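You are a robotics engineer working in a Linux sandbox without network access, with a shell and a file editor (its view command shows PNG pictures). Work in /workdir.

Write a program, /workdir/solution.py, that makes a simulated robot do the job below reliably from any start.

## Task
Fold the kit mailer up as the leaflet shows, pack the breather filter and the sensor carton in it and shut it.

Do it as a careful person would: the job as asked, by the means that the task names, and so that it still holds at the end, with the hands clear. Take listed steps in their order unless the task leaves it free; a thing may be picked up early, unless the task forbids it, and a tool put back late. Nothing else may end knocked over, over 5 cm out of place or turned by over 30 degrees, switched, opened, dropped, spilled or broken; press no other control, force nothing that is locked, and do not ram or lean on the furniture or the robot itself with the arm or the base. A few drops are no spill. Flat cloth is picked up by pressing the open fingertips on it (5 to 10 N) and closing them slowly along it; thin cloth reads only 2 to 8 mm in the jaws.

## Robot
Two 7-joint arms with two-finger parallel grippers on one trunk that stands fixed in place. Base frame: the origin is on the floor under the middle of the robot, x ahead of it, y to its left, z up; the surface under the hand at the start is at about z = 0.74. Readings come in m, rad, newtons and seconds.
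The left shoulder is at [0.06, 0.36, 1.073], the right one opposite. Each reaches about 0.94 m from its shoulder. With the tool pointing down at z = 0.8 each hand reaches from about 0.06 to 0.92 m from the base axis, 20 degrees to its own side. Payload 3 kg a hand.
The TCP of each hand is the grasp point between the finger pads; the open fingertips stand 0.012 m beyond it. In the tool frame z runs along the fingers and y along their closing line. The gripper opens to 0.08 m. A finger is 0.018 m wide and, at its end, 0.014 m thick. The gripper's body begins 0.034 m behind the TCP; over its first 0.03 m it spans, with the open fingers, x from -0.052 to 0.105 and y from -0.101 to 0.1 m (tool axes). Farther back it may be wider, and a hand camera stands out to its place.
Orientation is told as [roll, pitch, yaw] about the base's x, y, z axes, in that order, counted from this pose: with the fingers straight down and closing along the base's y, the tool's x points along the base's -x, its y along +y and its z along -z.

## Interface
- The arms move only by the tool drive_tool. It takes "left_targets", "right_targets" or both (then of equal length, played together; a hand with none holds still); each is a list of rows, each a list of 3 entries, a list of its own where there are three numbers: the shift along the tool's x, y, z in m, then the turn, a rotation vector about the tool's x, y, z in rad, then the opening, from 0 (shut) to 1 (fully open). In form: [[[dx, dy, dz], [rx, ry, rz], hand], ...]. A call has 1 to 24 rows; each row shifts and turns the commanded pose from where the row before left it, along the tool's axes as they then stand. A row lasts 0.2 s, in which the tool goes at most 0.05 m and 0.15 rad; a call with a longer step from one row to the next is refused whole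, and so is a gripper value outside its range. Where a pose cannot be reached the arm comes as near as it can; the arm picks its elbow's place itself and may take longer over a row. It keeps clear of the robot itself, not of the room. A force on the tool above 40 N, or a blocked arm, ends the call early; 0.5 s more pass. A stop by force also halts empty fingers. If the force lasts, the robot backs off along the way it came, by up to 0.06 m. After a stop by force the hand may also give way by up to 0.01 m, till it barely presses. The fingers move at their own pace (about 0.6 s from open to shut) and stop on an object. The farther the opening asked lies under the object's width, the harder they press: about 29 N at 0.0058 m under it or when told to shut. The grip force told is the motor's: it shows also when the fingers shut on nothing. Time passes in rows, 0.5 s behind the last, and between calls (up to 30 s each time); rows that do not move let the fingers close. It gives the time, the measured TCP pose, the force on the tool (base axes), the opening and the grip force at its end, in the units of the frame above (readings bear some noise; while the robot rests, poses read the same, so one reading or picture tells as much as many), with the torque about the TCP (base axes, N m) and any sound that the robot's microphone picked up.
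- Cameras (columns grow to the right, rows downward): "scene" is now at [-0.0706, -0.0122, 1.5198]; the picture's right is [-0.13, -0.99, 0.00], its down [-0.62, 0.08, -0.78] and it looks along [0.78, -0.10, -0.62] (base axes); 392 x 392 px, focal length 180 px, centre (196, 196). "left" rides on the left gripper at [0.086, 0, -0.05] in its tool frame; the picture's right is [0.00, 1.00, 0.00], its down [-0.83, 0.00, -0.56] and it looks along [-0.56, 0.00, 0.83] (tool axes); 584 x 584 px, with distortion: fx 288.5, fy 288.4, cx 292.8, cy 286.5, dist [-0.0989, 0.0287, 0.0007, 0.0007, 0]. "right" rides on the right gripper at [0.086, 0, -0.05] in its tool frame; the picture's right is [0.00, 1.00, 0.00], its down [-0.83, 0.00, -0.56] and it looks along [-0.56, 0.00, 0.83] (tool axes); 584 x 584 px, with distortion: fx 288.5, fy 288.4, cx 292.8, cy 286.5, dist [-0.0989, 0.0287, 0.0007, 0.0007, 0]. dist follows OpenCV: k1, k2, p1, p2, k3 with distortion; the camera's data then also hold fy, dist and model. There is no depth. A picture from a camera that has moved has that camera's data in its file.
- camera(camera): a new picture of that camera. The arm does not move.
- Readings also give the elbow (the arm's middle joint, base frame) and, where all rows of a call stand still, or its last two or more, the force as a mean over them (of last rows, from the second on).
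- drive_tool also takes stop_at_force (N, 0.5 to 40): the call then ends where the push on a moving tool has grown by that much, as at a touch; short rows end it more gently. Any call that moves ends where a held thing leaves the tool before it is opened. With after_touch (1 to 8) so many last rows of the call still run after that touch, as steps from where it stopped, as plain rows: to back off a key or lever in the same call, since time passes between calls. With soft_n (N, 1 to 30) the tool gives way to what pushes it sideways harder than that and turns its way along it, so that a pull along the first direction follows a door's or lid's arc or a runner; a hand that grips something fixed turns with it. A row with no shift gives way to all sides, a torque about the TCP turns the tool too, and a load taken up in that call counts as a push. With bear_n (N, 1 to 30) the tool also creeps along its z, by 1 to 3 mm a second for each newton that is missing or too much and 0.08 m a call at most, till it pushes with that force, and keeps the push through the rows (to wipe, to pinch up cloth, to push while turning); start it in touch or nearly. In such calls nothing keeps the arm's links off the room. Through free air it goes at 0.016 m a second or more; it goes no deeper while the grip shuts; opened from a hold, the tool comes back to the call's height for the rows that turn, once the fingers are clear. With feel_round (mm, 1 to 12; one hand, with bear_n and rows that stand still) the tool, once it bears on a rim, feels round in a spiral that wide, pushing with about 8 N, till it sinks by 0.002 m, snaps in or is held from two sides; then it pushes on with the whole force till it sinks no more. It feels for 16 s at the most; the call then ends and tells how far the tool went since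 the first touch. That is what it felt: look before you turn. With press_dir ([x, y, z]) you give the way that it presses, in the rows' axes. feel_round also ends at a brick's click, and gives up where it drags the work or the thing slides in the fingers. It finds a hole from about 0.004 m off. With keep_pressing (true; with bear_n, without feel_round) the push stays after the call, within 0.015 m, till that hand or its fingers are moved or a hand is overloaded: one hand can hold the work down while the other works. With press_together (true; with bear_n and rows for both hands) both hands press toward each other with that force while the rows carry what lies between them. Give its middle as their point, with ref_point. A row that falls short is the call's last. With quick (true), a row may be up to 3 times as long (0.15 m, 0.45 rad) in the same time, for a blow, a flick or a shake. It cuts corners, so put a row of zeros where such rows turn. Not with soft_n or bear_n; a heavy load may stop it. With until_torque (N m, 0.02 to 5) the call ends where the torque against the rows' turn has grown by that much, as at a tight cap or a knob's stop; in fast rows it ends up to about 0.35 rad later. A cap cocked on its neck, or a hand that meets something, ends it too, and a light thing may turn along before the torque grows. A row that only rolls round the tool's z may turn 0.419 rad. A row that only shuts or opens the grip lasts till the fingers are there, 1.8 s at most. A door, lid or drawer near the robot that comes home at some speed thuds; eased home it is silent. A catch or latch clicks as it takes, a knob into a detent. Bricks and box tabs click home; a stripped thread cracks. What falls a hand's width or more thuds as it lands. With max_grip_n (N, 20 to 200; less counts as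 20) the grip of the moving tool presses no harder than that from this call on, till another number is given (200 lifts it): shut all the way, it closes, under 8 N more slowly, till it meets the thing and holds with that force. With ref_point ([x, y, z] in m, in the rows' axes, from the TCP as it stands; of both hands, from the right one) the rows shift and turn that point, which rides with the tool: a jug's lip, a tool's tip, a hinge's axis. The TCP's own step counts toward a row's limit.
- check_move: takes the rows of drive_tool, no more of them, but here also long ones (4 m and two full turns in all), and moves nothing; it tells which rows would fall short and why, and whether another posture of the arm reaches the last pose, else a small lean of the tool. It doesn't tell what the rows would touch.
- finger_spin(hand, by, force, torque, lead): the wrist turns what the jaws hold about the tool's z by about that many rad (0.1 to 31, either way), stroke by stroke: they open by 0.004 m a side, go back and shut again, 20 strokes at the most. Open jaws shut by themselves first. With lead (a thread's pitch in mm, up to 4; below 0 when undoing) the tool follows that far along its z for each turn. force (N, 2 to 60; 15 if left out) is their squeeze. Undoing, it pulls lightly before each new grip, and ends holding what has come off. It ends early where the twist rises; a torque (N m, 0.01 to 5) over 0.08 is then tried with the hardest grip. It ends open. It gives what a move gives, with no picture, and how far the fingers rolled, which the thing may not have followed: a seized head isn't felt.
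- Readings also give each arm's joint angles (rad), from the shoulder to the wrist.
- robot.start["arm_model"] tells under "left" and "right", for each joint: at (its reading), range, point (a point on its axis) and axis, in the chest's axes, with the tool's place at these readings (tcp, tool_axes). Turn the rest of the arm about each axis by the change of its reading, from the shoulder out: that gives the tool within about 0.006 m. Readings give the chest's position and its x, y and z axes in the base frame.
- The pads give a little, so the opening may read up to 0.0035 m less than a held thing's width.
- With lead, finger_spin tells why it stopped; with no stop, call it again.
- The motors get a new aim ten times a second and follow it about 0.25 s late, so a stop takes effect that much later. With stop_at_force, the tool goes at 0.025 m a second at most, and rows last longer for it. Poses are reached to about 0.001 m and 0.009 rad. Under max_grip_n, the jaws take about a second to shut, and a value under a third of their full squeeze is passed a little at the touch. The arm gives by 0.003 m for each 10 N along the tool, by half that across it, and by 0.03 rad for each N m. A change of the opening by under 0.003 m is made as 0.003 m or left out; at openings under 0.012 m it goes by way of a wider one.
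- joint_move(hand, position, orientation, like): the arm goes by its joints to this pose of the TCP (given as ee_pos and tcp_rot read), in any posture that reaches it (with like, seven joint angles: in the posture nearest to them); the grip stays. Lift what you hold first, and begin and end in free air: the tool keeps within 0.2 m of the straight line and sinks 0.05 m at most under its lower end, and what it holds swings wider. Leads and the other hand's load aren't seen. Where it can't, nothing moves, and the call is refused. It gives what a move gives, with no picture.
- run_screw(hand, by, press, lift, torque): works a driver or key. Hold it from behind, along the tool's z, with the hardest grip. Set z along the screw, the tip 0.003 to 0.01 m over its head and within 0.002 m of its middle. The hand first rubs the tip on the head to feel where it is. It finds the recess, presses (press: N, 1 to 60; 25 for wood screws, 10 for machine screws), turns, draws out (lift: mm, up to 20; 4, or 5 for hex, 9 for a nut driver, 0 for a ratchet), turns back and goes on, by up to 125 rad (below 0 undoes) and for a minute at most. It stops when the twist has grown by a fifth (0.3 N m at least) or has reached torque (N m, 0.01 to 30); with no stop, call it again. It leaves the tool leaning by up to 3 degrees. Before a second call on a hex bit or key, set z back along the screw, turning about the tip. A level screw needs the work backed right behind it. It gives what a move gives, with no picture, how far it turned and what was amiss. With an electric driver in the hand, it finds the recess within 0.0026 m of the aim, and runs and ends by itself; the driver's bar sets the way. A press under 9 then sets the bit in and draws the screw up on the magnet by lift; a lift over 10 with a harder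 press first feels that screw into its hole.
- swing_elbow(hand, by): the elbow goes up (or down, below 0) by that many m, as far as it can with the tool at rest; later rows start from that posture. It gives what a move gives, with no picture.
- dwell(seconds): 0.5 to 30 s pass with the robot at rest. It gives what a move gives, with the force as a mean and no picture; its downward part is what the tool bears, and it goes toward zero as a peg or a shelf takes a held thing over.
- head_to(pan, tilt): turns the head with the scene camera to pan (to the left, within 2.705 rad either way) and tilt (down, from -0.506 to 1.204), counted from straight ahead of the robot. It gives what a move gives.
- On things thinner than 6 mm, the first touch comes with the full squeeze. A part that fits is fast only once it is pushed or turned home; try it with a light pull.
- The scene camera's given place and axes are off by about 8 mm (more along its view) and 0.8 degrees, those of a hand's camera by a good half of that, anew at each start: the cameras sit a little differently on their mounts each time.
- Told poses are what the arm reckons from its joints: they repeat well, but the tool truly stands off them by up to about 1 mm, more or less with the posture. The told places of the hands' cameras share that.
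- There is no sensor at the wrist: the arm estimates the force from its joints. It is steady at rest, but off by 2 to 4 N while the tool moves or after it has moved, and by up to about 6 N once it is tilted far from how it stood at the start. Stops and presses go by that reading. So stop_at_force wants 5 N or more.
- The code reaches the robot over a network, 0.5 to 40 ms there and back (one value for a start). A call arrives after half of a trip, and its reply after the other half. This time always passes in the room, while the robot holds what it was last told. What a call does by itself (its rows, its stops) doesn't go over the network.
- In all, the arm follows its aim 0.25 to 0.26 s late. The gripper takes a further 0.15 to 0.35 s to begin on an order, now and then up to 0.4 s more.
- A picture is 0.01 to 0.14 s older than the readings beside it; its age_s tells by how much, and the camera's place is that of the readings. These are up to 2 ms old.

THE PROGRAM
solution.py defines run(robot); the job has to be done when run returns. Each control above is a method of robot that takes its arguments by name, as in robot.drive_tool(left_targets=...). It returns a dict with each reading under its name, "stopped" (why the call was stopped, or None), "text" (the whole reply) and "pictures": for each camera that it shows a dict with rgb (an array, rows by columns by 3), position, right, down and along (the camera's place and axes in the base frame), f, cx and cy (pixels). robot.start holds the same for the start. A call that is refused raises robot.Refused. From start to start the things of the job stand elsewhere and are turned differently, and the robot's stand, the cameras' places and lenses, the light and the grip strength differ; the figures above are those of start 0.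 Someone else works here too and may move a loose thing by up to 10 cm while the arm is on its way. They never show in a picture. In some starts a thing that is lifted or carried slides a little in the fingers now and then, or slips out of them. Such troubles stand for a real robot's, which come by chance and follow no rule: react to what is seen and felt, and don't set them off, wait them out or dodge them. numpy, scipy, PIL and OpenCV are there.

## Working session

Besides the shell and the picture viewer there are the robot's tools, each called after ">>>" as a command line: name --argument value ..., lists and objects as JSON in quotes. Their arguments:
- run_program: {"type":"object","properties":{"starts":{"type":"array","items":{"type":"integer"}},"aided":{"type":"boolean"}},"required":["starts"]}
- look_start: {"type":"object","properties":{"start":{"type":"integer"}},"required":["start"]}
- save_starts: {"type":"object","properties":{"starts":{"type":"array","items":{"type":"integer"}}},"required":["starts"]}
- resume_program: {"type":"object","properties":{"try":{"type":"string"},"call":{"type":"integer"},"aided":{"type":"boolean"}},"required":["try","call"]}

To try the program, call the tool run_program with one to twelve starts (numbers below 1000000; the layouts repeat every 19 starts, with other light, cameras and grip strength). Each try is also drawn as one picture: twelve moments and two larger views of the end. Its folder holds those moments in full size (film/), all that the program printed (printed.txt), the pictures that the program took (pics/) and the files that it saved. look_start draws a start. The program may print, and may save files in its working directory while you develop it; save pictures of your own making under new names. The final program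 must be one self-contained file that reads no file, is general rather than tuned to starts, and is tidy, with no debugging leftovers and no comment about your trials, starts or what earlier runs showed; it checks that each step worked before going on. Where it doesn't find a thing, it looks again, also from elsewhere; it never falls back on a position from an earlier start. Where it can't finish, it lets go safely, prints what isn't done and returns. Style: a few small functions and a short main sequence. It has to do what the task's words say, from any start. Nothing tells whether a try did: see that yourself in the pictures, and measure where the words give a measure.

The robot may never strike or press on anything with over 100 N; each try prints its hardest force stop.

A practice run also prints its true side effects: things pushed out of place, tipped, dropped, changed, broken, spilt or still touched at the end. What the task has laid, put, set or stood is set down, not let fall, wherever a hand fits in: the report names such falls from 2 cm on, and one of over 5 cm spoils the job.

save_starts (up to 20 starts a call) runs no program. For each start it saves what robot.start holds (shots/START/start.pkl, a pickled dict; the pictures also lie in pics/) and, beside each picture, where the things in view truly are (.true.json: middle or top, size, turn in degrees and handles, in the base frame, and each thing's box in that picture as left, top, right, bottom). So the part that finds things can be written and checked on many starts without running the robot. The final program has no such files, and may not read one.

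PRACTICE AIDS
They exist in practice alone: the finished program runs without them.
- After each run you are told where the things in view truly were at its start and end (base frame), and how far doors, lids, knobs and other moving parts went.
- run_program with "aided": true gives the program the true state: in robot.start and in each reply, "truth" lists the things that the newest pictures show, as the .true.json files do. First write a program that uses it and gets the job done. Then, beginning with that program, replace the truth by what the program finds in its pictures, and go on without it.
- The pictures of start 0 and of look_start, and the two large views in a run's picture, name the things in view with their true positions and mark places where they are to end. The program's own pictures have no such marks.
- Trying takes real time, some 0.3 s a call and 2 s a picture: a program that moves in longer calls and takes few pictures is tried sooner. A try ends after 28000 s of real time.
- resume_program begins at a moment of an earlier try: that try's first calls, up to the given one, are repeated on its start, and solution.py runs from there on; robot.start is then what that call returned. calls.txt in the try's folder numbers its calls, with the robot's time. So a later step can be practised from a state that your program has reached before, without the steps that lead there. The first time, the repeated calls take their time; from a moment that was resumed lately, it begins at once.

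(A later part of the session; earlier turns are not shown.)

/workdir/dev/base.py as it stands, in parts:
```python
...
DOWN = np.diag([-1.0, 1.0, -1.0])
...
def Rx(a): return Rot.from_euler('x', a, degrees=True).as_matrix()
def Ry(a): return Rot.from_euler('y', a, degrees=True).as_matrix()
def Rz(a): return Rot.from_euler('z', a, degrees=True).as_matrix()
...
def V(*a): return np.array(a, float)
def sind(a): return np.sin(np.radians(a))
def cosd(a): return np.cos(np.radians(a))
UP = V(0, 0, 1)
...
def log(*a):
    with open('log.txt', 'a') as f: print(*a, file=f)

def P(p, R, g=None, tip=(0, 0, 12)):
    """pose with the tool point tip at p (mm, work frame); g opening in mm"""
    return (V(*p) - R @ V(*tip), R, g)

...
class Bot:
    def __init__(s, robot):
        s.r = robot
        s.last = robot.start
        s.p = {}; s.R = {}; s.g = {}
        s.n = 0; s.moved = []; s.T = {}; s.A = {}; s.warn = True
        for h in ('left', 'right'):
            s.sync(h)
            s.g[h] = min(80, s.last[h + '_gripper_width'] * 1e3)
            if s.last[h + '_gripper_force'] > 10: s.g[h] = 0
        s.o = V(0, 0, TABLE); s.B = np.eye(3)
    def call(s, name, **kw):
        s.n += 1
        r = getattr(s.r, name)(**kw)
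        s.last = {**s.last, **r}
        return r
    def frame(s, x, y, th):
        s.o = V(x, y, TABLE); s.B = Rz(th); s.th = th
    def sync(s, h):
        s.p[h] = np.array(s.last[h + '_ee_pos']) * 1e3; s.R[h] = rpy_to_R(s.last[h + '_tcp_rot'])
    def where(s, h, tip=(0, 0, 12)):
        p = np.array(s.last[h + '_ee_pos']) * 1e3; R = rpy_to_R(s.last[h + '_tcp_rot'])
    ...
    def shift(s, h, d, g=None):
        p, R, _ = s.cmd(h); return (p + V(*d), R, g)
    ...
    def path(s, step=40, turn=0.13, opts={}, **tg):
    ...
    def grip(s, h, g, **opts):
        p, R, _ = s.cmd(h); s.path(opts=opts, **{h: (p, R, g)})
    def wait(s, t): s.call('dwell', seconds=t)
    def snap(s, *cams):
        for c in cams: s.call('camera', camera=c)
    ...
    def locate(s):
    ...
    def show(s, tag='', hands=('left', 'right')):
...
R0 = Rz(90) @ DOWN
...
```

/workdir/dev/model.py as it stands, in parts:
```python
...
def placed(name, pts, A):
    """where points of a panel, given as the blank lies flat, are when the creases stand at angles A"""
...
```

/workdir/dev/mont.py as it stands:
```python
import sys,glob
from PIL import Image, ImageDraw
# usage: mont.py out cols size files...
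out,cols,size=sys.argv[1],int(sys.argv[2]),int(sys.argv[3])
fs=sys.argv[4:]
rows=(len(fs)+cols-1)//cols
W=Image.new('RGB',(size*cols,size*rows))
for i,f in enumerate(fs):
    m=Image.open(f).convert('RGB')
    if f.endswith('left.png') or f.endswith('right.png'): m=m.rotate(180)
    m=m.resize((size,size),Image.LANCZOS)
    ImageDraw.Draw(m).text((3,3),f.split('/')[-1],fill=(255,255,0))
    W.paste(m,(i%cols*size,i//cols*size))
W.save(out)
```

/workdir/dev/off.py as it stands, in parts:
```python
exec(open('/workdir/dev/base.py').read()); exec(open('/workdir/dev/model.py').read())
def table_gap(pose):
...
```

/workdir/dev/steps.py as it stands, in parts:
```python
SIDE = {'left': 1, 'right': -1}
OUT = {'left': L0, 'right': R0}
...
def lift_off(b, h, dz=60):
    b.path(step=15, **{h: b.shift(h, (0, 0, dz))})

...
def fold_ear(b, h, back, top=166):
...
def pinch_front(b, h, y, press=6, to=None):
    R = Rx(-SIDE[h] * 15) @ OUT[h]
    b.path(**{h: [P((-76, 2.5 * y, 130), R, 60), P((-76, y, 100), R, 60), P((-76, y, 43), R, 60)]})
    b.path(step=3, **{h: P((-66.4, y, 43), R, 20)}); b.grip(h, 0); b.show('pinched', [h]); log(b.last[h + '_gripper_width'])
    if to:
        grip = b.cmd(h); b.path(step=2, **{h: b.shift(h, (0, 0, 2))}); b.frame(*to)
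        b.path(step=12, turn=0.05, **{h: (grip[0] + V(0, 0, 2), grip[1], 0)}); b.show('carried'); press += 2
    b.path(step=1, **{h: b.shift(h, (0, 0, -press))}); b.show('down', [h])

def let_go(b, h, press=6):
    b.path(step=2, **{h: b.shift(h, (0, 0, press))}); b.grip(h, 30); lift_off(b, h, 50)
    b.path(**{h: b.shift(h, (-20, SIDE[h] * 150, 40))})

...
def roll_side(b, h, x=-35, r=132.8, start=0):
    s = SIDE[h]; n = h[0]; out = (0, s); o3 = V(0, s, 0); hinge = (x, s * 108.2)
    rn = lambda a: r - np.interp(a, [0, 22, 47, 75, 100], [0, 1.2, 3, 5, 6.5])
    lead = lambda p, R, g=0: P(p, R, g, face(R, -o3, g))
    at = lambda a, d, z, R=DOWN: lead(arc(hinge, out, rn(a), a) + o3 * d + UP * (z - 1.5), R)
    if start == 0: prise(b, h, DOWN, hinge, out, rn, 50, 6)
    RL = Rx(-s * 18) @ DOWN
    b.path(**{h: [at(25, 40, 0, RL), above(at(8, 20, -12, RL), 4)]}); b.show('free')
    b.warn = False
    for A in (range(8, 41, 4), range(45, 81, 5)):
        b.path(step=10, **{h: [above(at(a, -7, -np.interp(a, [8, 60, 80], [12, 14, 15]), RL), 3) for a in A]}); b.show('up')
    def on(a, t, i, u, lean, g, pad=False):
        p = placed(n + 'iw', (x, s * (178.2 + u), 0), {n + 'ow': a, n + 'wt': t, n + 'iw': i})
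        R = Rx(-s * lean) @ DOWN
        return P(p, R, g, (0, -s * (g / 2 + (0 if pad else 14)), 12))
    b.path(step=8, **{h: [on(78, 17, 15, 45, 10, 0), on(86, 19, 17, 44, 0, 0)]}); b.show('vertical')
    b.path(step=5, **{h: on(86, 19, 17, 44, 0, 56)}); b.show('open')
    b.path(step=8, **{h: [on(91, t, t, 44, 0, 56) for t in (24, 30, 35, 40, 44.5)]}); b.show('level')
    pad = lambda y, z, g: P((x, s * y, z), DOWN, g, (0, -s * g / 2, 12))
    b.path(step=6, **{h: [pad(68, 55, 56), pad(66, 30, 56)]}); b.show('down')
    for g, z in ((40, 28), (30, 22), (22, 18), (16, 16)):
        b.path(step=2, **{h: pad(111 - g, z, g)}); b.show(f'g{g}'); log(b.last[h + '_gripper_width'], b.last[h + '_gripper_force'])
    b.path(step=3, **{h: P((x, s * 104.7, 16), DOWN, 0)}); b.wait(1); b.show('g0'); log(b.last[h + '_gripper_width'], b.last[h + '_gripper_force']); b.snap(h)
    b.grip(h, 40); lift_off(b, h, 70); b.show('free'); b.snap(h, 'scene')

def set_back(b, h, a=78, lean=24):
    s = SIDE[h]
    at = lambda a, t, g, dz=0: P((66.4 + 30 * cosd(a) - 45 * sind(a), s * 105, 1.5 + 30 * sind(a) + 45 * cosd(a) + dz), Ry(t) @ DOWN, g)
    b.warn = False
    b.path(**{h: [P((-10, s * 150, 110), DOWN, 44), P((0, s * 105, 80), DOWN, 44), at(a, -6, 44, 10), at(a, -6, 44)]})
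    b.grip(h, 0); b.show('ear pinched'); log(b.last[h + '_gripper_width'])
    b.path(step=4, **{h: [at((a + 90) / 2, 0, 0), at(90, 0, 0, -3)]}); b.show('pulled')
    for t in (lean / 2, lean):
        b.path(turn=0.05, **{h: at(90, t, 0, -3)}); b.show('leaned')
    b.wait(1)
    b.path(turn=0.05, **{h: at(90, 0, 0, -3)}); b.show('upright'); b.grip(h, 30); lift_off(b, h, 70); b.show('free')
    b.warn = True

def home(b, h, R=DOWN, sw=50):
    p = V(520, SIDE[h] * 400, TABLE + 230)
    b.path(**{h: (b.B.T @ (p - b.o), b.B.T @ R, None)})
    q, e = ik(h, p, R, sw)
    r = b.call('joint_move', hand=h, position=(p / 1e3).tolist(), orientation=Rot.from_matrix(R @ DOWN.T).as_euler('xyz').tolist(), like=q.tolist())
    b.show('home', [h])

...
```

>>> resume_program --try "053_start0" --call 141 --aided true

```text
start 0: the program ran to its end; ended at 267 s after 6 calls; force stops 0; side effects: sk box front is still touched; picture: runs/054_start0/film.png
truly, at the start (base frame, m): kit mailer middle [0.53, 0.05, 0.741], turned -93.0 degrees; breather filter middle [0.686, 0.25, 0.76], turned 163.0 degrees; kit mailer inside top [0.534, 0.05, 0.743], turned -93.0 degrees; sensor carton middle [0.662, -0.178, 0.754], turned 0.0 degrees; kit mailer right back ear middle [0.62, -0.089, 0.741], turned to 0.0 degrees (shut 90.0, open 0.0); kit mailer right inner wall middle [0.519, -0.159, 0.741], turned to 0.0 degrees (shut 90.0, open 0.0); kit mailer right wall top middle [0.521, -0.124, 0.741], turned to 0.0 degrees (shut 90.0, open 0.0); kit mailer right lid wing middle [0.72, -0.08, 0.741], turned to 0.0 degrees (shut 90.0, open 0.0); kit mailer right outer wall middle [0.523, -0.09, 0.741], turned to 0.0 degrees (shut 90.0, open 0.0); kit mailer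 left front ear middle [0.44, 0.19, 0.741], turned to -0.0 degrees (shut 90.0, open 0.0); kit mailer left outer wall middle [0.537, 0.19, 0.741], turned to 0.0 degrees (shut 90.0, open 0.0); kit mailer left wall top middle [0.538, 0.225, 0.741], turned to 0.0 degrees (shut 90.0, open 0.0); kit mailer left inner wall middle [0.54, 0.259, 0.741], turned to 0.0 degrees (shut 90.0, open 0.0); kit mailer back wall middle [0.628, 0.045, 0.741], turned to -0.0 degrees (shut 90.0, open 0.0); kit mailer right front ear middle [0.426, -0.08, 0.741], turned to -0.0 degrees (shut 90.0, open 0.0); kit mailer lid middle [0.724, 0.041, 0.741], turned to -0.0 degrees (shut 90.0, open 0.0)
truly, at the end (base frame, m): kit mailer middle [0.522, 0.014, 0.742], turned -90.0 degrees; breather filter middle [0.686, 0.25, 0.76], turned 163.0 degrees; kit mailer inside top [0.526, 0.014, 0.743], turned -90.0 degrees; kit mailer left wall top middle [0.523, 0.119, 0.805], turned to 89.9 degrees (shut 90.0, open 0.0); kit mailer left front ear middle [0.486, 0.119, 0.772], turned to 89.6 degrees (shut 90.0, open 0.0); kit mailer right front ear middle [0.446, -0.119, 0.772], turned to -16.5 degrees (shut 90.0, open 0.0); kit mailer left inner wall middle [0.523, 0.115, 0.773], turned to 89.5 degrees (shut 90.0, open 0.0); kit mailer left outer wall middle [0.523, 0.122, 0.773], turned to 89.6 degrees (shut 90.0, open 0.0); kit mailer front wall middle [0.455, 0.014, 0.773], turned to 89.5 degrees (shut 90.0, open 0.0); kit mailer left back ear middle [0.56, 0.119, 0.773], turned to 89.6 degrees (shut 90.0, open 0.0); kit mailer right outer wall middle [0.521, -0.126, 0.742], turned to 0.1 degrees (shut 90.0, open 0.0); kit mailer left lid wing middle [0.599, 0.134, 0.871], turned to -1.4 degrees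 (shut 90.0, open 0.0); kit mailer right wall top middle [0.521, -0.161, 0.742], turned to -0.1 degrees (shut 90.0, open 0.0); kit mailer back wall middle [0.59, 0.013, 0.773], turned to 88.0 degrees (shut 90.0, open 0.0); kit mailer right inner wall middle [0.521, -0.195, 0.742], turned to 0.2 degrees (shut 90.0, open 0.0); kit mailer right back ear middle [0.6, -0.119, 0.771], turned to -21.9 degrees (shut 90.0, open 0.0)
truly, parts that move: kit mailer right back ear turns from 90 (shut) to 0 (open) degrees: 0 at the start, -21.9 to 0 on the way, -21.9 at the end; kit mailer right inner wall turns from 90 (shut) to 0 (open) degrees: 0 at the start, 0 to 0.2 on the way, 0.2 at the end; kit mailer right wall top turns from 90 (shut) to 0 (open) degrees: 0 at the start, -0.1 to 0 on the way, -0.1 at the end; kit mailer right lid wing turns from 90 (shut) to 0 (open) degrees: 0 at the start, 0 to 0 on the way, 0 at the end; kit mailer right outer wall turns from 90 (shut) to 0 (open) degrees: 0 at the start, 0 to 0.1 on the way, 0.1 at the end; kit mailer left front ear turns from 90 (shut) to 0 (open) degrees: -0 at the start, -0 to 92.2 on the way, 89.6 at the end; kit mailer left outer wall turns from 90 (shut) to 0 (open) degrees: 0 at the start, 0 to 90.5 on the way, 89.6 at the end; kit mailer left wall top turns from 90 (shut) to 0 (open) degrees: 0 at the start, 0 to 99.4 on the way, 89.9 at the end
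```

```bash
cd /workdir; ./lg 1 600
```

```text
runs/054_start0
0.5
left_ee_pos: [0.4877, 0.1186, 0.7778]
left_tcp_rot: [0.0, -0.002, -0.007]
left_wrist_force: [0.0, 0.3, -0.5]
left_mean force: [-0.67, 0.66, -0.45]
left_moment: [-0.02, 0.05, 0.01]
left_gripper_width: 0.0404
left_gripper_force: 0.0
left_joint angles: [-0.77, 1.121, 1.185, 2.274, -1.438, 1.0, 1.37]
left_elbow: [0.3269, 0.5122, 1.1829]
right_ee_pos: [0.4547, -0.063, 0.7943]
right_tcp_rot: [-0.005, -0.265, 1.567]
right_wrist_force: [-1.2, -0.6, 14.9]
right_mean force: [-1.1, -0.48, 14.84]
right_moment: [0.04, -0.15, -0.1]
right_gripper_width: 0.0029
right_gripper_force: 29.5
right_joint angles: [-0.576, 0.82, 0.974, 2.374, -1.203, 0.421, -0.215]
right_elbow: [0.3179, -0.446, 1.2549]
left joints allow a turn about the tool's z of: [4.887, -0.698]
chest position: [-0.0002, 0.0001, 1.0731]
chest axes: [[1.0, 0.0, 0.0002], [0.0, 1.0, 0.0], [-0.0002, 0.0, 1.0]]
head pan, tilt: [-0.129, 0.674]
['stopped', 'text', 'clock', 'left_ee_pos', 'left_tcp_rot', 'left_wrist_force', 'left_mean force', 'left_moment', 'left_gripper_width', 'left_gripper_force', 'left_joint angles', 'left_elbow', 'right_ee_pos', 'right_tcp_rot', 'right_wrist_force', 'right_mean force', 'right_moment', 'right_gripper_width', 'right_gripper_force', 'right_joint angles', 'right_elbow', "left joints allow a turn about the tool's z of", 'chest position', 'chest axes', 'head pan, tilt', 'truth', 'pictures', 'arm_model']
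2/263s pressed bw=88 fw=90 lbe=90 lfe=90 liw=90 low=90 lwt=89 rbe=-22 rfe=-16 | [0. 1. 1.] 0 t0 | l [-34.4 103.7  19.8] F[-1.  4. 22.] sw58 q-1.5,1.0,1.4
3/264s pressed  | [0. 1. 1.] 0 t0 | l [-34.4 103.5  19.8] F[-3.  7. 30.] sw58 q-1.5,1.0,1.4
4/265s pressed  | [0. 1. 1.] 0 t0 | l [-34.3 103.5  19.8] F[-4.  6. 38.] sw58 q-1.5,1.0,1.4
5/267s free bw=88 fw=90 lbe=90 lfe=90 liw=90 low=90 lwt=90 rbe=-22 rfe=-16 | [0. 1. 2.] 0 t0 | l [-35.6 104.7  74. ] F[ 0. -1. -1.] sw58 q-1.3,1.1,1.3
```

```bash
cd /workdir; python3 - <<'E'
s=open('dev/steps.py').read()
old=s[s.index("    for g, z in ((40, 28), (30, 22)"):s.index("def set_back(")]
new='''    b.path(step=1.5, **{h: [pad(111 - g, 26, g) for g in (48, 40, 32, 24, 16)]}); b.show('g16')
    b.path(step=3, **{h: P((x, s * 104.7, 26), DOWN, 0)}); b.wait(0.5); b.show('g0'); log(b.last[h + '_gripper_width'], b.last[h + '_gripper_force'])
    b.grip(h, 26); b.path(step=1, **{h: P((x, s * 104.7, 15), DOWN, 26)}); b.show('pressed')
    b.path(step=3, **{h: P((x, s * 104.7, 24), DOWN, 40)}); lift_off(b, h, 70); b.show('free')
    b.warn = True

'''
s=s.replace(old,new)
s=s.replace("    b.path(**{h: [P((-76, 2.5 * y, 130), R, 60)","    b.path(**{h: [P((-76, SIDE[h] * 190, 130), R, 60)")
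open('dev/steps.py','w').write(s)
E
cat > dev/e18.py <<'E'
def main(b):
    b.frame(522, 13.5, 0); b.p['right'][2] -= 6
    pinch_front(b, 'left', 50)
    let_go(b, 'right'); b.path(right=P((-60, -270, 130), DOWN, 0))
    fold_ear(b, 'right', False)
    b.path(right=P((-30, -270, 130), Rx(30) @ R0, 0))
    fold_ear(b, 'right', True)
    b.path(right=P((-35, -250, 130), DOWN, 0))
    roll_side(b, 'right'); b.snap('right', 'scene')
E
./mk e18
```

```text
(no output)
```

>>> resume_program --try "054_start0" --call 146 --aided true

```text
start 0: the program ran to its end; ended at 366 s after 47 calls; force stops 0; side effects: sk box front is still touched; picture: runs/055_start0/film.png
truly, at the start (base frame, m): kit mailer middle [0.53, 0.05, 0.741], turned -93.0 degrees; breather filter middle [0.686, 0.25, 0.76], turned 163.0 degrees; kit mailer inside top [0.534, 0.05, 0.743], turned -93.0 degrees; sensor carton middle [0.662, -0.178, 0.754], turned 0.0 degrees; kit mailer right back ear middle [0.62, -0.089, 0.741], turned to 0.0 degrees (shut 90.0, open 0.0); kit mailer right inner wall middle [0.519, -0.159, 0.741], turned to 0.0 degrees (shut 90.0, open 0.0); kit mailer right wall top middle [0.521, -0.124, 0.741], turned to 0.0 degrees (shut 90.0, open 0.0); kit mailer right lid wing middle [0.72, -0.08, 0.741], turned to 0.0 degrees (shut 90.0, open 0.0); kit mailer right outer wall middle [0.523, -0.09, 0.741], turned to 0.0 degrees (shut 90.0, open 0.0); kit mailer left front ear middle [0.44, 0.19, 0.741], turned to -0.0 degrees (shut 90.0, open 0.0); kit mailer left outer wall middle [0.537, 0.19, 0.741], turned to 0.0 degrees (shut 90.0, open 0.0); kit mailer left wall top middle [0.538, 0.225, 0.741], turned to 0.0 degrees (shut 90.0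, open 0.0); kit mailer left inner wall middle [0.54, 0.259, 0.741], turned to 0.0 degrees (shut 90.0, open 0.0); kit mailer back wall middle [0.628, 0.045, 0.741], turned to -0.0 degrees (shut 90.0, open 0.0); kit mailer right front ear middle [0.426, -0.08, 0.741], turned to -0.0 degrees (shut 90.0, open 0.0); kit mailer lid middle [0.724, 0.041, 0.741], turned to -0.0 degrees (shut 90.0, open 0.0)
truly, at the end (base frame, m): kit mailer middle [0.525, 0.014, 0.742], turned -89.0 degrees; breather filter middle [0.686, 0.25, 0.76], turned 163.0 degrees; kit mailer inside top [0.529, 0.014, 0.743], turned -89.0 degrees; sensor carton middle [0.662, -0.178, 0.754], turned 0.0 degrees; kit mailer right wall top middle [0.526, -0.092, 0.806], turned to 69.5 degrees (shut 90.0, open 0.0); kit mailer front wall middle [0.458, 0.013, 0.773], turned to 89.7 degrees (shut 90.0, open 0.0); kit mailer left front ear middle [0.487, 0.118, 0.772], turned to 89.6 degrees (shut 90.0, open 0.0); kit mailer right front ear middle [0.489, -0.092, 0.772], turned to 89.6 degrees (shut 90.0, open 0.0); kit mailer right inner wall middle [0.526, -0.088, 0.776], turned to 109.0 degrees (shut 90.0, open 0.0); kit mailer right outer wall middle [0.526, -0.095, 0.773], turned to 89.9 degrees (shut 90.0, open 0.0); kit mailer left inner wall middle [0.523, 0.115, 0.773], turned to 89.5 degrees (shut 90.0, open 0.0); kit mailer left wall top middle [0.523, 0.119, 0.805], turned to 89.8 degrees (shut 90.0, open 0.0); kit mailer left outer wall middle [0.523, 0.122, 0.773], turned to 89.6 degrees (shut 90.0, open 0.0); kit mailer left back ear middle [0.561, 0.119, 0.773], turned to 89.6 degrees (shut 90.0, open 0.0); kit mailer right lid wing middle [0.604, -0.106, 0.87], turned to 0.2 degrees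 (shut 90.0, open 0.0); kit mailer back wall middle [0.592, 0.014, 0.773], turned to 87.8 degrees (shut 90.0, open 0.0)
truly, parts that move: kit mailer right back ear turns from 90 (shut) to 0 (open) degrees: 0 at the start, 0 to 0 on the way, 0 at the end; kit mailer right inner wall turns from 90 (shut) to 0 (open) degrees: 0 at the start, -0.3 to 109.5 on the way, 109 at the end; kit mailer right wall top turns from 90 (shut) to 0 (open) degrees: 0 at the start, -0.1 to 99.1 on the way, 69.5 at the end; kit mailer right lid wing turns from 90 (shut) to 0 (open) degrees: 0 at the start, -0.1 to 1.5 on the way, 0.2 at the end; kit mailer right outer wall turns from 90 (shut) to 0 (open) degrees: 0 at the start, 0 to 90.4 on the way, 89.9 at the end; kit mailer left front ear turns from 90 (shut) to 0 (open) degrees: -0 at the start, -0 to 90.9 on the way, 89.6 at the end; kit mailer left outer wall turns from 90 (shut) to 0 (open) degrees: 0 at the start, 0 to 90.5 on the way, 89.6 at the end; kit mailer left wall top turns from 90 (shut) to 0 (open) degrees: 0 at the start, 0 to 89.9 on the way, 89.8 at the end
```

```bash
cd /workdir; ./lg
```

```text
runs/055_start0
3/274s pinched bw=88 fw=90 lbe=90 lfe=90 lid=-4 liw=90 low=90 lwt=90 rfe=-16 | [0. 0. 2.] 0 t0 | l [-66.6  49.4  43.7] F[-1.  1. -0.] sw70 q-1.6,0.9,-0.1
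0.0029
4/275s down  | [0. 0. 2.] 0 t0 | l [-66.4  49.3  43.7] F[-4.  6. 17.] sw70 q-1.6,0.9,-0.1
11/288s ear26 rfe=21 | [1. 0. 2.] 0 t0 | r [ -60.5 -156.6   28.4] F[-2.  1.  1.] sw20 q-0.6,0.1,0.8
12/290s ear90 rfe=86 | [2. 2. 2.] 1 t0 | r [ -26.1 -121.5   36. ] F[-1. -0. -0.] sw22 q-0.5,0.2,0.8
13/292s ear rfe=169 | [2. 0. 2.] 1 t0 | r [-44.  -69.1  38. ] F[ 0. -0. -0.] sw21 q-0.5,0.2,0.9
15/298s ear free bw=88 fw=90 lbe=90 lfe=90 lid=-4 liw=90 low=90 lwt=90 rfe=94 | [2. 0. 2.] 1 t0 | r [ -31.9 -138.    83.9] F[-1.  0.  1.] sw22 q-0.4,0.3,0.7
18/305s ear26 bw=90 | [2. 0. 2.] 0 t0 | r [  60.4 -156.5   27.6] F[0. 0. 2.] sw53 q-0.9,0.4,-0.8
19/309s ear90  | [2. 0. 2.] 0 t0 | r [  23.9 -123.    36. ] F[ 1. -0. -0.] sw3 q-0.1,-0.3,0.5
20/312s ear bw=85 lid=-10 | [3. 2. 2.] 1 t0 | r [ 50.3 -69.   37.7] F[-4. -1. -0.] sw-1 q-0.0,0.1,0.6
22/318s ear free bw=88 fw=90 lbe=90 lfe=90 lid=-6 liw=90 low=90 lwt=90 rfe=94 | [3. 2. 2.] 1 t0 | r [  30.4 -138.2   83.6] F[-2.  0.  0.] sw8 q-0.2,-0.2,0.6
24/320s near  | [3. 2. 2.] 1 t0 | r [ -35.6 -263.1    3.3] F[-1. -0.  0.] sw9 q-0.7,0.2,0.7
25/324s table  | [3. 2. 2.] 1 t0 | r [ -35.1 -263.2    0.5] F[-0.  0.  4.] sw9 q-0.7,0.2,0.7
26/327s in  | [3. 2. 2.] 1 t0 | r [ -35.2 -253.7    0.5] F[ 1. -9.  0.] sw9 q-0.7,0.3,0.8
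28/331s up riw=15 row=9 rwt=17 | [3. 2. 2.] 1 t0 | r [ -35.8 -237.7   54.4] F[-1. -4.  0.] sw9 q-0.5,0.4,0.7
29/334s up riw=13 row=30 rwt=28 | [3. 2. 2.] 1 t0 | r [ -35.8 -201.2   97.7] F[-0. -3. -0.] sw8 q-0.3,0.5,0.6
31/336s free bw=88 fw=90 lbe=90 lfe=90 lid=-6 liw=90 low=90 lwt=90 rfe=94 row=8 rwt=9 | [3. 2. 2.] 1 t0 | r [ -34.5 -284.2   99.9] F[-2.  1. -2.] sw5 q-0.2,0.4,0.4
32/338s free bw=88 fw=90 lbe=90 lfe=90 lid=-6 liw=90 low=90 lwt=90 rfe=94 row=8 rwt=9 | [3. 2. 2.] 1 t0 | r [ -35.9 -273.6    8.4] F[0. 0. 2.] sw19 q-0.0,0.1,0.0
33/340s up riw=7 row=27 rwt=20 | [3. 2. 2.] 1 t0 | r [ -35.6 -215.5   66.7] F[-2. -2.  1.] sw17 q0.1,0.2,0.1
34/344s up row=70 | [3. 2. 2.] 1 t0 | r [ -35.1 -137.5  106.3] F[ 0. -2.  1.] sw14 q0.1,0.3,0.2
35/346s vertical riw=5 row=90 rwt=18 | [3. 2. 2.] 1 t0 | r [ -35.9 -103.6  108.7] F[-0.  0.  0.] sw9 q-0.3,0.6,0.8
36/348s open rwt=19 | [3. 2. 2.] 1 t0 | r [ -35.5 -131.6  109.1] F[-0. -0.  1.] sw8 q-0.3,0.5,0.7
37/350s level riw=12 rwt=73 | [3. 2. 2.] 1 t0 | r [ -35.5 -100.7   71.2] F[-1. -1.  2.] sw10 q-0.4,0.5,0.8
38/352s down riw=37 rwt=99 | [3. 2. 2.] 1 t0 | r [-36.1 -94.6  30.4] F[1. 1. 2.] sw11 q-0.5,0.4,0.9
39/357s g16 rfe=90 riw=78 row=89 rwt=88 | [3. 0. 2.] 1 t0 | r [ -36.3 -100.9   26.4] F[-3.  5.  3.] sw11 q-0.5,0.4,0.9
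41/359s g0 riw=108 rwt=72 | [3. 0. 1.] 1 t0 | r [ -36.3 -105.5   27.5] F[-4.  2.  5.] sw11 q-0.5,0.4,0.9
0.0093 28.8
43/364s pressed riw=110 rwt=69 | [ 3. -0.  1.] 1 t0 | r [ -35.3 -104.5   22.1] F[-5. -4. 18.] sw11 q-0.5,0.4,0.9
45/366s free bw=88 fw=90 lbe=90 lfe=90 lid=-5 liw=90 low=90 lwt=90 rfe=90 riw=109 row=90 rwt=70 | [3. 0. 2.] 1 t0 | r [ -35.2 -105.3   93.3] F[ 0.  1. -1.] sw9 q-0.3,0.5,0.8
```

```bash
cd /workdir/runs/055_start0/pics; ls; python3 /workdir/dev/mont.py /workdir/pics/m.png 2 700 $(ls *.png | tail -2)
```

```text
242_right.json
242_right.png
243_scene.json
243_scene.png
```

View /workdir/pics/m.png

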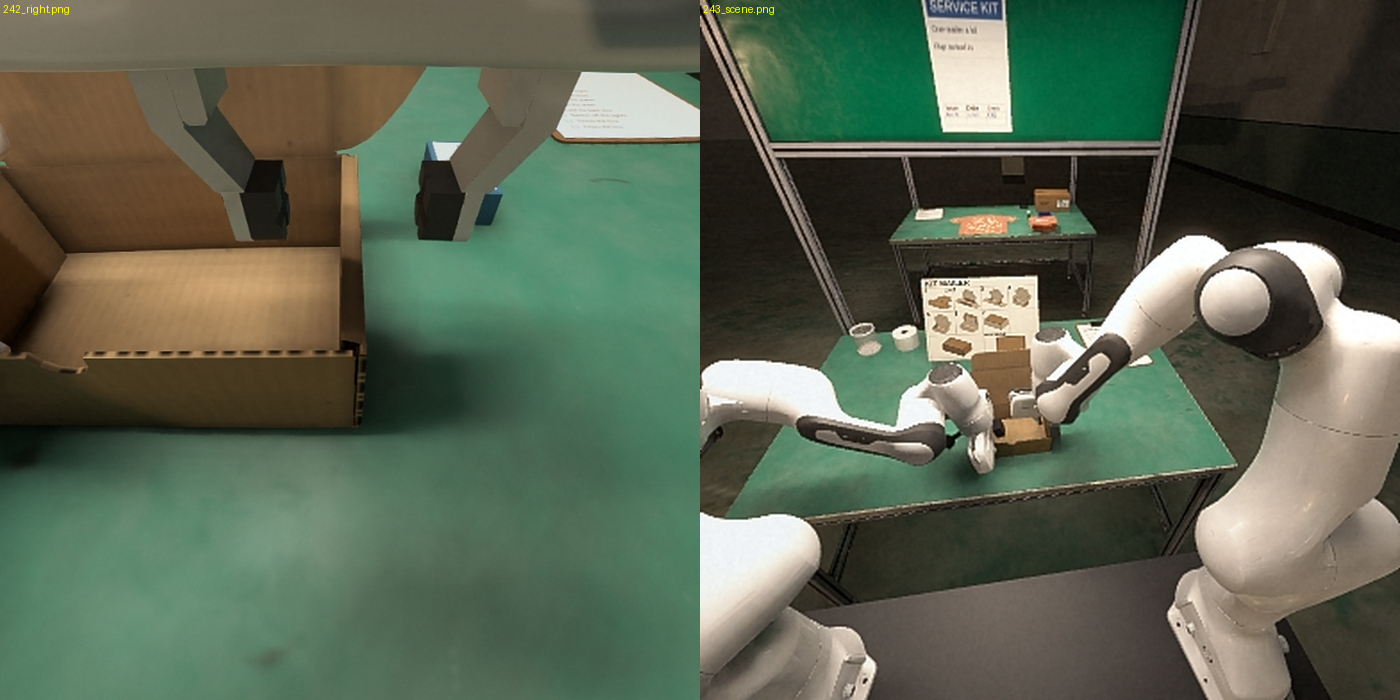

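```bash
cd /workdir; cat > dev/e18.py <<'E'
def main(b):
    b.frame(522, 13.5, 0); b.p['left'][2] -= 6
    h = 'right'; s = -1; x = -35; b.warn = False
    b.p[h] = b.o + P((x, s * 104.7, 26), DOWN)[0]
    at = lambda z, t=0, g=0: P((x, s * 104.7, z + 9), Ry(t) @ DOWN, g, (0, 0, 3))
    b.path(step=2, **{h: at(20)}); b.show('push')
    for t in (4, -4, 0):
        b.path(turn=0.03, **{h: at(20, t)}); b.show(f'twist {t}')
    b.grip(h, 26); b.show('open'); b.path(step=1, **{h: at(15, 0, 26)}); b.show('pressed')
    b.path(step=3, **{h: at(24, 0, 40)}); lift_off(b, h, 70); b.show('free'); b.snap('right')
E
./mk e18
```

```text
(no output)
```

>>> resume_program --try "055_start0" --call 187 --aided true

```text
start 0: the program ran to its end; ended at 370 s after 9 calls; force stops 0; side effects: sk box front is still touched; picture: runs/056_start0/film.png
truly, at the start (base frame, m): kit mailer middle [0.53, 0.05, 0.741], turned -93.0 degrees; breather filter middle [0.686, 0.25, 0.76], turned 163.0 degrees; kit mailer inside top [0.534, 0.05, 0.743], turned -93.0 degrees; sensor carton middle [0.662, -0.178, 0.754], turned 0.0 degrees; kit mailer right back ear middle [0.62, -0.089, 0.741], turned to 0.0 degrees (shut 90.0, open 0.0); kit mailer right inner wall middle [0.519, -0.159, 0.741], turned to 0.0 degrees (shut 90.0, open 0.0); kit mailer right wall top middle [0.521, -0.124, 0.741], turned to 0.0 degrees (shut 90.0, open 0.0); kit mailer right lid wing middle [0.72, -0.08, 0.741], turned to 0.0 degrees (shut 90.0, open 0.0); kit mailer right outer wall middle [0.523, -0.09, 0.741], turned to 0.0 degrees (shut 90.0, open 0.0); kit mailer left front ear middle [0.44, 0.19, 0.741], turned to -0.0 degrees (shut 90.0, open 0.0); kit mailer left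 outer wall middle [0.537, 0.19, 0.741], turned to 0.0 degrees (shut 90.0, open 0.0); kit mailer left wall top middle [0.538, 0.225, 0.741], turned to 0.0 degrees (shut 90.0, open 0.0); kit mailer left inner wall middle [0.54, 0.259, 0.741], turned to 0.0 degrees (shut 90.0, open 0.0); kit mailer back wall middle [0.628, 0.045, 0.741], turned to -0.0 degrees (shut 90.0, open 0.0); kit mailer right front ear middle [0.426, -0.08, 0.741], turned to -0.0 degrees (shut 90.0, open 0.0); kit mailer lid middle [0.724, 0.041, 0.741], turned to -0.0 degrees (shut 90.0, open 0.0)
truly, at the end (base frame, m): kit mailer middle [0.525, 0.014, 0.742], turned -89.0 degrees; breather filter middle [0.686, 0.25, 0.76], turned 163.0 degrees; kit mailer inside top [0.529, 0.014, 0.743], turned -89.0 degrees; sensor carton middle [0.662, -0.178, 0.754], turned 0.0 degrees; kit mailer front wall middle [0.458, 0.013, 0.773], turned to 89.7 degrees (shut 90.0, open 0.0); kit mailer right wall top middle [0.526, -0.092, 0.805], turned to 86.9 degrees (shut 90.0, open 0.0); kit mailer left front ear middle [0.487, 0.118, 0.772], turned to 89.6 degrees (shut 90.0, open 0.0); kit mailer right front ear middle [0.489, -0.092, 0.772], turned to 89.6 degrees (shut 90.0, open 0.0); kit mailer right inner wall middle [0.526, -0.088, 0.774], turned to 92.5 degrees (shut 90.0, open 0.0); kit mailer right outer wall middle [0.526, -0.095, 0.773], turned to 89.6 degrees (shut 90.0, open 0.0); kit mailer left inner wall middle [0.524, 0.115, 0.773], turned to 89.5 degrees (shut 90.0, open 0.0); kit mailer left wall top middle [0.523, 0.119, 0.805], turned to 89.8 degrees (shut 90.0, open 0.0); kit mailer left outer wall middle [0.523, 0.122, 0.773], turned to 89.6 degrees (shut 90.0, open 0.0); kit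 mailer right lid wing middle [0.6, -0.106, 0.871], turned to 0.2 degrees (shut 90.0, open 0.0); kit mailer back wall middle [0.592, 0.014, 0.773], turned to 89.2 degrees (shut 90.0, open 0.0); kit mailer lid middle [0.599, 0.014, 0.869], turned to -5.2 degrees (shut 90.0, open 0.0)
truly, parts that move: kit mailer right back ear turns from 90 (shut) to 0 (open) degrees: 0 at the start, 0 to 0 on the way, 0 at the end; kit mailer right inner wall turns from 90 (shut) to 0 (open) degrees: 0 at the start, -0.3 to 108.2 on the way, 92.5 at the end; kit mailer right wall top turns from 90 (shut) to 0 (open) degrees: 0 at the start, -0.1 to 99.1 on the way, 86.9 at the end; kit mailer right lid wing turns from 90 (shut) to 0 (open) degrees: 0 at the start, -0.1 to 1.5 on the way, 0.2 at the end; kit mailer right outer wall turns from 90 (shut) to 0 (open) degrees: 0 at the start, 0 to 90.4 on the way, 89.6 at the end; kit mailer left front ear turns from 90 (shut) to 0 (open) degrees: -0 at the start, -0 to 89.6 on the way, 89.6 at the end; kit mailer left outer wall turns from 90 (shut) to 0 (open) degrees: 0 at the start, 0 to 89.6 on the way, 89.6 at the end; kit mailer left wall top turns from 90 (shut) to 0 (open) degrees: 0 at the start, 0 to 89.9 on the way, 89.8 at the end
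```

```bash
cd /workdir; ./lg
```

```text
runs/056_start0
1/360s push bw=88 fw=90 lbe=90 lfe=90 lid=-5 liw=90 low=90 lwt=90 rfe=90 riw=108 row=90 rwt=72 | [3. 0. 1.] 1 t0 | r [ -36.3 -105.3   27.7] F[-9. -2. 22.] sw11 q-0.5,0.4,0.9
2/362s twist 4 riw=103 rwt=77 | [3. 0. 1.] 1 t0 | r [ -37.  -105.3   26.9] F[-7. -2. 18.] sw13 q-0.5,0.5,0.9
3/363s twist -4  | [3. 0. 2.] 1 t0 | r [ -35.  -105.5   25.9] F[-2. -2. 14.] sw9 q-0.6,0.3,1.0
   ! heard: click, click
4/364s twist 0 riw=100 rwt=80 | [3. 0. 1.] 1 t0 | r [ -35.9 -105.2   25.5] F[-6. -2. 15.] sw11 q-0.5,0.4,0.9
5/366s open riw=99 | [ 3. -0.  2.] 1 t0 | r [ -36.5 -105.4   25.5] F[-0.  0.  1.] sw11 q-0.5,0.4,0.9
6/368s pressed riw=92 rwt=87 | [3. 0. 1.] 1 t0 | r [ -35.3 -103.9   19.9] F[-4.  0. 13.] sw11 q-0.5,0.4,0.9
8/370s free bw=89 fw=90 lbe=90 lfe=90 lid=-5 liw=90 low=90 lwt=90 rfe=90 riw=92 row=90 rwt=87 | [3. 0. 2.] 1 t0 | r [ -36.1 -105.9   93. ] F[-1. -1. -1.] sw9 q-0.3,0.5,0.8
```

```bash
cd /workdir; python3 - <<'E'
import json,glob
for n in (0,1,2):
    T=json.load(open(glob.glob(f'shots/{n}/pics/*scene.true.json')[0]))
    T=T['things'] if isinstance(T,dict) else T
    for t in T:
        if not t['name'].startswith('kit mailer '): print(n,{k:v for k,v in t.items() if k!='box'})
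s=open('dev/base.py').read()
s=s.replace("        s.last = {**s.last, **r}\n","        s.last = {**s.last, **r}\n        for l in r['text'].split('\\n'):\n            if l.startswith('heard'):\n                s.clicks += l.count('click')\n                if name != 'drive_tool': log('   !', l)\n")
s=s.replace("s.n = 0; s.moved","s.n = 0; s.clicks = 0; s.moved")
open('dev/base.py','w').write(s)
s=open('dev/steps.py').read()
old=s[s.index("    b.grip(h, 26); b.path(step=1, **{h: P((x, s * 104.7, 15)"):s.index("    b.path(step=3, **{h: P((x, s * 104.7, 24), DOWN, 40)})")]
new='''    tw = lambda t: P((x, s * 104.7, 29), Ry(t) @ DOWN, 0, (0, 0, 3))
    b.path(step=2, **{h: tw(0)})
    for _ in range(3):
        if b.clicks - c0 >= 2: break
        b.path(turn=0.035, **{h: [tw(4), tw(-4), tw(0)]}); b.show('twisted')
    b.grip(h, 26); b.path(step=1, **{h: P((x, s * 104.7, 14), DOWN, 26)}); b.show('pressed')
'''
s=s.replace(old,new)
s=s.replace("    s = SIDE[h]; n = h[0]; out = (0, s)","    c0 = b.clicks; s = SIDE[h]; n = h[0]; out = (0, s)")
s+='''
def pack(b, h, c, yaw, width, z, y):
    s = SIDE[h]; R = Rz((yaw + 90) % 180 - 90) @ DOWN
    b.path(**{h: [P((-30, s * 260, 140), DOWN, 80), P((c[0], c[1] + s * 30, 140), R, 80), P((*c, 60), R, 80)]})
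    b.path(step=10, **{h: P((*c, z), R, 80)})
    b.grip(h, width - 3, max_grip_n=20); b.show('grasped'); log(b.last[h + '_gripper_width'], b.last[h + '_gripper_force'])
    b.path(step=25, **{h: [P((*c, 70), R), P((c[0], c[1] + s * 30, 120), R), P((-10, s * 230, 120), DOWN), P((-10, y, 110), DOWN), P((0, y, 100), DOWN), P((0, y, z + 12), DOWN)]})
    b.path(step=1.5, **{h: P((0, y, z + 3.5), DOWN)}); b.show('set')
    b.grip(h, width + 12, max_grip_n=200); b.path(**{h: [P((0, y, 110), DOWN), P((-40, s * 250, 150), DOWN)]}); b.show('free')

def pinch_flap(b, h, lid=-6, press=4):
    s = SIDE[h]; R = Rx(-s * 18) @ OUT[h]
    c = placed('tf', (259 + 22, s * 60), {'bw': 89, 'lid': lid}); c0 = placed('tf', (259 + 22, s * 60), {'bw': 89, 'lid': 0})
    b.path(**{h: [P((c[0] - 30, s * 230, 280), R, 70), P(c + V(0, s * 25, 70), R, 70), P(c, R, 70)]})
    b.grip(h, 0); b.show('flap pinched'); log(b.last[h + '_gripper_width'])
    b.path(step=3, **{h: [P(c0, R), P(c0 - UP * press, R)]}); b.show('down')

def fold_wing(b, h, top=170):
    s = SIDE[h]
    def at(e, dz=0):
        d, n = V(-sind(e), s * cosd(e), 0), V(cosd(e), s * sind(e), 0)
        turn, tx, ty = (np.interp(e, [25, 45, 65, 90, 130], v) for v in ([0, 30, 70, 90, 90], [20, 20, 20, 15, 10], [0, 5, 15, 20, 15]))
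        R = Rx(-s * tx) @ Ry(-ty) @ Rz(s * turn) @ OUT[h]
        reach = 1.5 + 9 * abs(R[:, 0] @ n) + 14 * abs(R[:, 1] @ n)
        return P(V(68.5, s * 97, 150 + dz) + 40 * d + reach * n, R, 0)
    p, R, _ = at(-25)
    b.path(**{h: [(p + V(-40, s * 110, 30), R, 0), (p + V(0, s * 60, 20), R, 0), (p, R, 0)]})
    b.warn = False
    b.path(step=10, **{h: [at(e) for e in np.arange(-25, 27, 8)]}); b.show('wing26')
    b.path(step=10, **{h: [at(e) for e in np.arange(34, 91, 8)]}); b.show('wing90')
    b.path(step=8, **{h: [at(e) for e in np.linspace(95, top, 10)]}); b.show('wing'); b.wait(1.5)
    b.path(step=15, **{h: [at(e) for e in np.linspace(top, 70, 6)]}); b.path(**{h: b.shift(h, (-20, s * 80, 40))}); b.show('wing free')
    b.warn = True
'''
open('dev/steps.py','w').write(s)
E
cat > dev/e18.py <<'E'
def main(b):
    b.frame(524.7, 14, 1); b.p['left'][2] -= 6
    let_go(b, 'left'); home(b, 'right'); home(b, 'left'); b.snap('scene'); b.locate()
    loc = lambda x, y: (b.B.T @ (V(x, y, 0) - b.o))[:2]
    pack(b, 'right', loc(662, -178), 0 - b.th, 45, 17, -42)
    pack(b, 'left', loc(686, 250), 0, 48, 18, 44)
    b.snap('scene')
    pinch_flap(b, 'right')
    fold_wing(b, 'left'); b.snap('scene')
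E
./mk e18
```

```text
0 {'name': 'kit mailer', 'centre': [0.53, 0.05, 0.741], 'size': [0.216, 0.133, 0.003], 'yaw': -93.0, 'tilt': 0, 'foot_top_z': [0.74, 0.743]}
0 {'name': 'breather filter', 'centre': [0.686, 0.25, 0.76], 'size': [0.048, 0.048, 0.04], 'yaw': 163.0, 'tilt': 0, 'foot_top_z': [0.74, 0.78]}
0 {'name': 'sensor carton', 'centre': [0.662, -0.178, 0.754], 'size': [0.08, 0.045, 0.028], 'yaw': 0.0, 'tilt': 0, 'foot_top_z': [0.74, 0.768]}
1 {'name': 'kit mailer', 'centre': [0.424, 0.019, 0.741], 'size': [0.216, 0.133, 0.003], 'yaw': -78.0, 'tilt': 0, 'foot_top_z': [0.74, 0.743]}
1 {'name': 'breather filter', 'centre': [0.539, 0.289, 0.76], 'size': [0.048, 0.048, 0.04], 'yaw': 150.0, 'tilt': 0, 'foot_top_z': [0.74, 0.78]}
1 {'name': 'sensor carton', 'centre': [0.723, -0.167, 0.754], 'size': [0.08, 0.045, 0.028], 'yaw': -176.0, 'tilt': 0, 'foot_top_z': [0.74, 0.768]}
2 {'name': 'kit mailer', 'centre': [0.422, -0.05, 0.741], 'size': [0.216, 0.133, 0.003], 'yaw': -69.0, 'tilt': 0, 'foot_top_z': [0.74, 0.743]}
2 {'name': 'breather filter', 'centre': [0.649, 0.281, 0.76], 'size': [0.048, 0.048, 0.04], 'yaw': 39.0, 'tilt': 0, 'foot_top_z': [0.74, 0.78]}
2 {'name': 'sensor carton', 'centre': [0.664, -0.278, 0.754], 'size': [0.08, 0.045, 0.028], 'yaw': 23.0, 'tilt': 0, 'foot_top_z': [0.74, 0.768]}
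```

>>> resume_program --try "056_start0" --call 195 --aided true

```text
start 0: the program ran to its end; ended at 402 s after 20 calls; force stops 3, the hardest at 61 N; side effects: sk box lid is still touched; sk box right dust is still touched; sk sensor is still touched; picture: runs/057_start0/film.png
truly, at the start (base frame, m): kit mailer middle [0.53, 0.05, 0.741], turned -93.0 degrees; breather filter middle [0.686, 0.25, 0.76], turned 163.0 degrees; kit mailer inside top [0.534, 0.05, 0.743], turned -93.0 degrees; sensor carton middle [0.662, -0.178, 0.754], turned 0.0 degrees; kit mailer right back ear middle [0.62, -0.089, 0.741], turned to 0.0 degrees (shut 90.0, open 0.0); kit mailer right inner wall middle [0.519, -0.159, 0.741], turned to 0.0 degrees (shut 90.0, open 0.0); kit mailer right wall top middle [0.521, -0.124, 0.741], turned to 0.0 degrees (shut 90.0, open 0.0); kit mailer right lid wing middle [0.72, -0.08, 0.741], turned to 0.0 degrees (shut 90.0, open 0.0); kit mailer right outer wall middle [0.523, -0.09, 0.741], turned to 0.0 degrees (shut 90.0, open 0.0); kit mailer left front ear middle [0.44, 0.19, 0.741], turned to -0.0 degrees (shut 90.0, open 0.0); kit mailer left outer wall middle [0.537, 0.19, 0.741], turned to 0.0 degrees (shut 90.0, open 0.0); kit mailer left wall top middle [0.538, 0.225, 0.741], turned to 0.0 degrees (shut 90.0, open 0.0); kit mailer left inner wall middle [0.54, 0.259, 0.741], turned to 0.0 degrees (shut 90.0, open 0.0); kit mailer back wall middle [0.628, 0.045, 0.741], turned to -0.0 degrees (shut 90.0, open 0.0); kit mailer right front ear middle [0.426, -0.08, 0.741], turned to -0.0 degrees (shut 90.0, open 0.0); kit mailer lid middle [0.724, 0.041, 0.741], turned to -0.0 degrees (shut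 90.0, open 0.0)
truly, at the end (base frame, m): kit mailer middle [0.434, 0.08, 0.742], turned -105.0 degrees; breather filter middle [0.686, 0.25, 0.76], turned 163.0 degrees; kit mailer inside top [0.438, 0.079, 0.744], turned -105.0 degrees; kit mailer right lid wing middle [0.468, -0.052, 0.873], turned to -0.6 degrees (shut 90.0, open 0.0); kit mailer lid middle [0.498, 0.065, 0.87], turned to -1.7 degrees (shut 90.0, open 0.0); kit mailer back wall middle [0.498, 0.064, 0.774], turned to 91.1 degrees (shut 90.0, open 0.0); kit mailer right wall top middle [0.408, -0.021, 0.806], turned to 86.9 degrees (shut 90.0, open 0.0); kit mailer right inner wall middle [0.409, -0.018, 0.776], turned to 92.5 degrees (shut 90.0, open 0.0); kit mailer right outer wall middle [0.407, -0.025, 0.775], turned to 89.6 degrees (shut 90.0, open 0.0); kit mailer tuck flap middle [0.499, 0.065, 0.963], turned to 0.6 degrees (shut 90.0, open 0.0); kit mailer front wall middle [0.37, 0.097, 0.774], turned to 89.7 degrees (shut 90.0, open 0.0); kit mailer left back ear middle [0.495, 0.173, 0.771], turned to 89.6 degrees (shut 90.0, open 0.0); kit mailer left lid wing middle [0.529, 0.181, 0.871], turned to -1.3 degrees (shut 90.0, open 0.0); kit mailer left wall top middle [0.46, 0.183, 0.805], turned to 89.8 degrees (shut 90.0, open 0.0); kit mailer left inner wall middle [0.459, 0.179, 0.774], turned to 89.6 degrees (shut 90.0, open 0.0); kit mailer left outer wall middle [0.461, 0.186, 0.773], turned to 89.6 degrees (shut 90.0, open 0.0)
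truly, parts that move: kit mailer right back ear turns from 90 (shut) to 0 (open) degrees: 0 at the start, 0 to 90 on the way, 89.6 at the end; kit mailer right inner wall turns from 90 (shut) to 0 (open) degrees: 0 at the start, 0 to 108.2 on the way, 92.5 at the end; kit mailer right wall top turns from 90 (shut) to 0 (open) degrees: 0 at the start, 0 to 86.9 on the way, 86.9 at the end; kit mailer right lid wing turns from 90 (shut) to 0 (open) degrees: 0 at the start, -1.1 to 0.9 on the way, -0.6 at the end; kit mailer right outer wall turns from 90 (shut) to 0 (open) degrees: 0 at the start, 0 to 90.4 on the way, 89.6 at the end; kit mailer left front ear turns from 90 (shut) to 0 (open) degrees: -0 at the start, -0 to -0 on the way, -0 at the end; kit mailer left outer wall turns from 90 (shut) to 0 (open) degrees: 0 at the start, 0 to 89.6 on the way, 89.6 at the end; kit mailer left wall top turns from 90 (shut) to 0 (open) degrees: 0 at the start, 0 to 89.8 on the way, 89.8 at the end
```

```bash
cd /workdir; ./lg
```

```text
runs/057_start0
6/382s home bw=89 fw=90 lid=-5 low=90 lwt=90 rbe=90 rfe=90 riw=92 row=90 rwt=87 | [-1.  1.  1.] -1 t0 | r [ -11.7 -413.9  218.3] F[1. 1. 1.] sw48 q-0.9,1.1,0.6
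8/386s home  | [-1.  1.  1.] -1 t0 | l [  2.6 386.3 217.6] F[ 0. -0. -1.] sw51 q-1.0,1.2,0.6
located [524.   15.3] 0.5
12/392s grasped  | [-0. -0.  1.] -1 t0 | r [ 136.1 -195.    16.6] F[-1.  1.  0.] sw47 q-1.1,0.9,0.9
0.0442 7.2
   near r.body/rlw -8@2
   ! stopped in row 24 (right hand): the force on the tool passed its limit at 40 N (the readings are from after the stop); the commanded pose is now the measured one
13/397s STOP bw=91 lid=-2 | [-84.  78.   2.] -21 t0 | l [  0.1 384.8 217.9] F[-1.  0. -0.] sw51 q-1.0,1.2,0.6 | r [  0.8 -40.9  95.4] F[-1.  1.  3.] sw45 q-1.0,0.9,1.2
   ! stopped in row 3 (right hand): the force on the tool passed its limit at 61 N (the readings are from after the stop); the commanded pose is now the measured one
15/400s STOP  | [-86.  66.   2.] -19 t0 | l [  0.2 385.1 217.7] F[ 1. -1. -1.] sw51 q-1.0,1.2,0.6 | r [  0.8 -39.4  82.7] F[-0.  1. -1.] sw45 q-1.0,0.9,1.2 r.l6/tf=12
   ! stopped in row 3 (right hand): the force on the tool passed its limit at 60 N (the readings are from after the stop); the commanded pose is now the measured one
17/402s STOP  | [-89.  66.   2.] -16 t0 | l [  0.2 385.5 217.6] F[ 1. -1. -0.] sw51 q-1.0,1.2,0.6 | r [  1.8 -37.2  77.3] F[-0.  2. -0.] sw46 q-1.0,0.9,1.2 r.l6/tf=5
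```

```bash
cd /workdir; python3 - <<'E'
s=open('dev/steps.py').read()
s=s.replace("[P((-30, s * 260, 140), DOWN, 80), P((c[0], c[1] + s * 30, 140), R, 80), P((*c, 60), R, 80)]","[P((c[0], s * 300, 120), R, 80), P((*c, 70), R, 80)]")
s=s.replace("[P((*c, 70), R), P((c[0], c[1] + s * 30, 120), R), P((-10, s * 230, 120), DOWN), P((-10, y, 110), DOWN), P((0, y, 100), DOWN), P((0, y, z + 12), DOWN)]","[P((*c, 60), R), P((c[0], s * 290, 80), R), P((-10, s * 290, 110), DOWN), P((-10, y, 110), DOWN), P((0, y, 90), DOWN), P((0, y, z + 12), DOWN)]")
s=s.replace("P((-40, s * 250, 150), DOWN)]}); b.show('free')","P((-40, s * 300, 150), DOWN)]}); b.show('free')")
open('dev/steps.py','w').write(s)
E
cat > dev/e18.py <<'E'
def main(b):
    b.frame(524, 15.3, 0.5)
    loc = lambda x, y: (b.B.T @ (V(x, y, 0) - b.o))[:2]
    pack(b, 'right', loc(662, -178), 0 - b.th, 45, 17, -42)
    pack(b, 'left', loc(686, 250), 0, 48, 18, 44)
    b.snap('scene')
    pinch_flap(b, 'right')
    fold_wing(b, 'left'); b.snap('scene')
E
./mk e18
```

```text
(no output)
```

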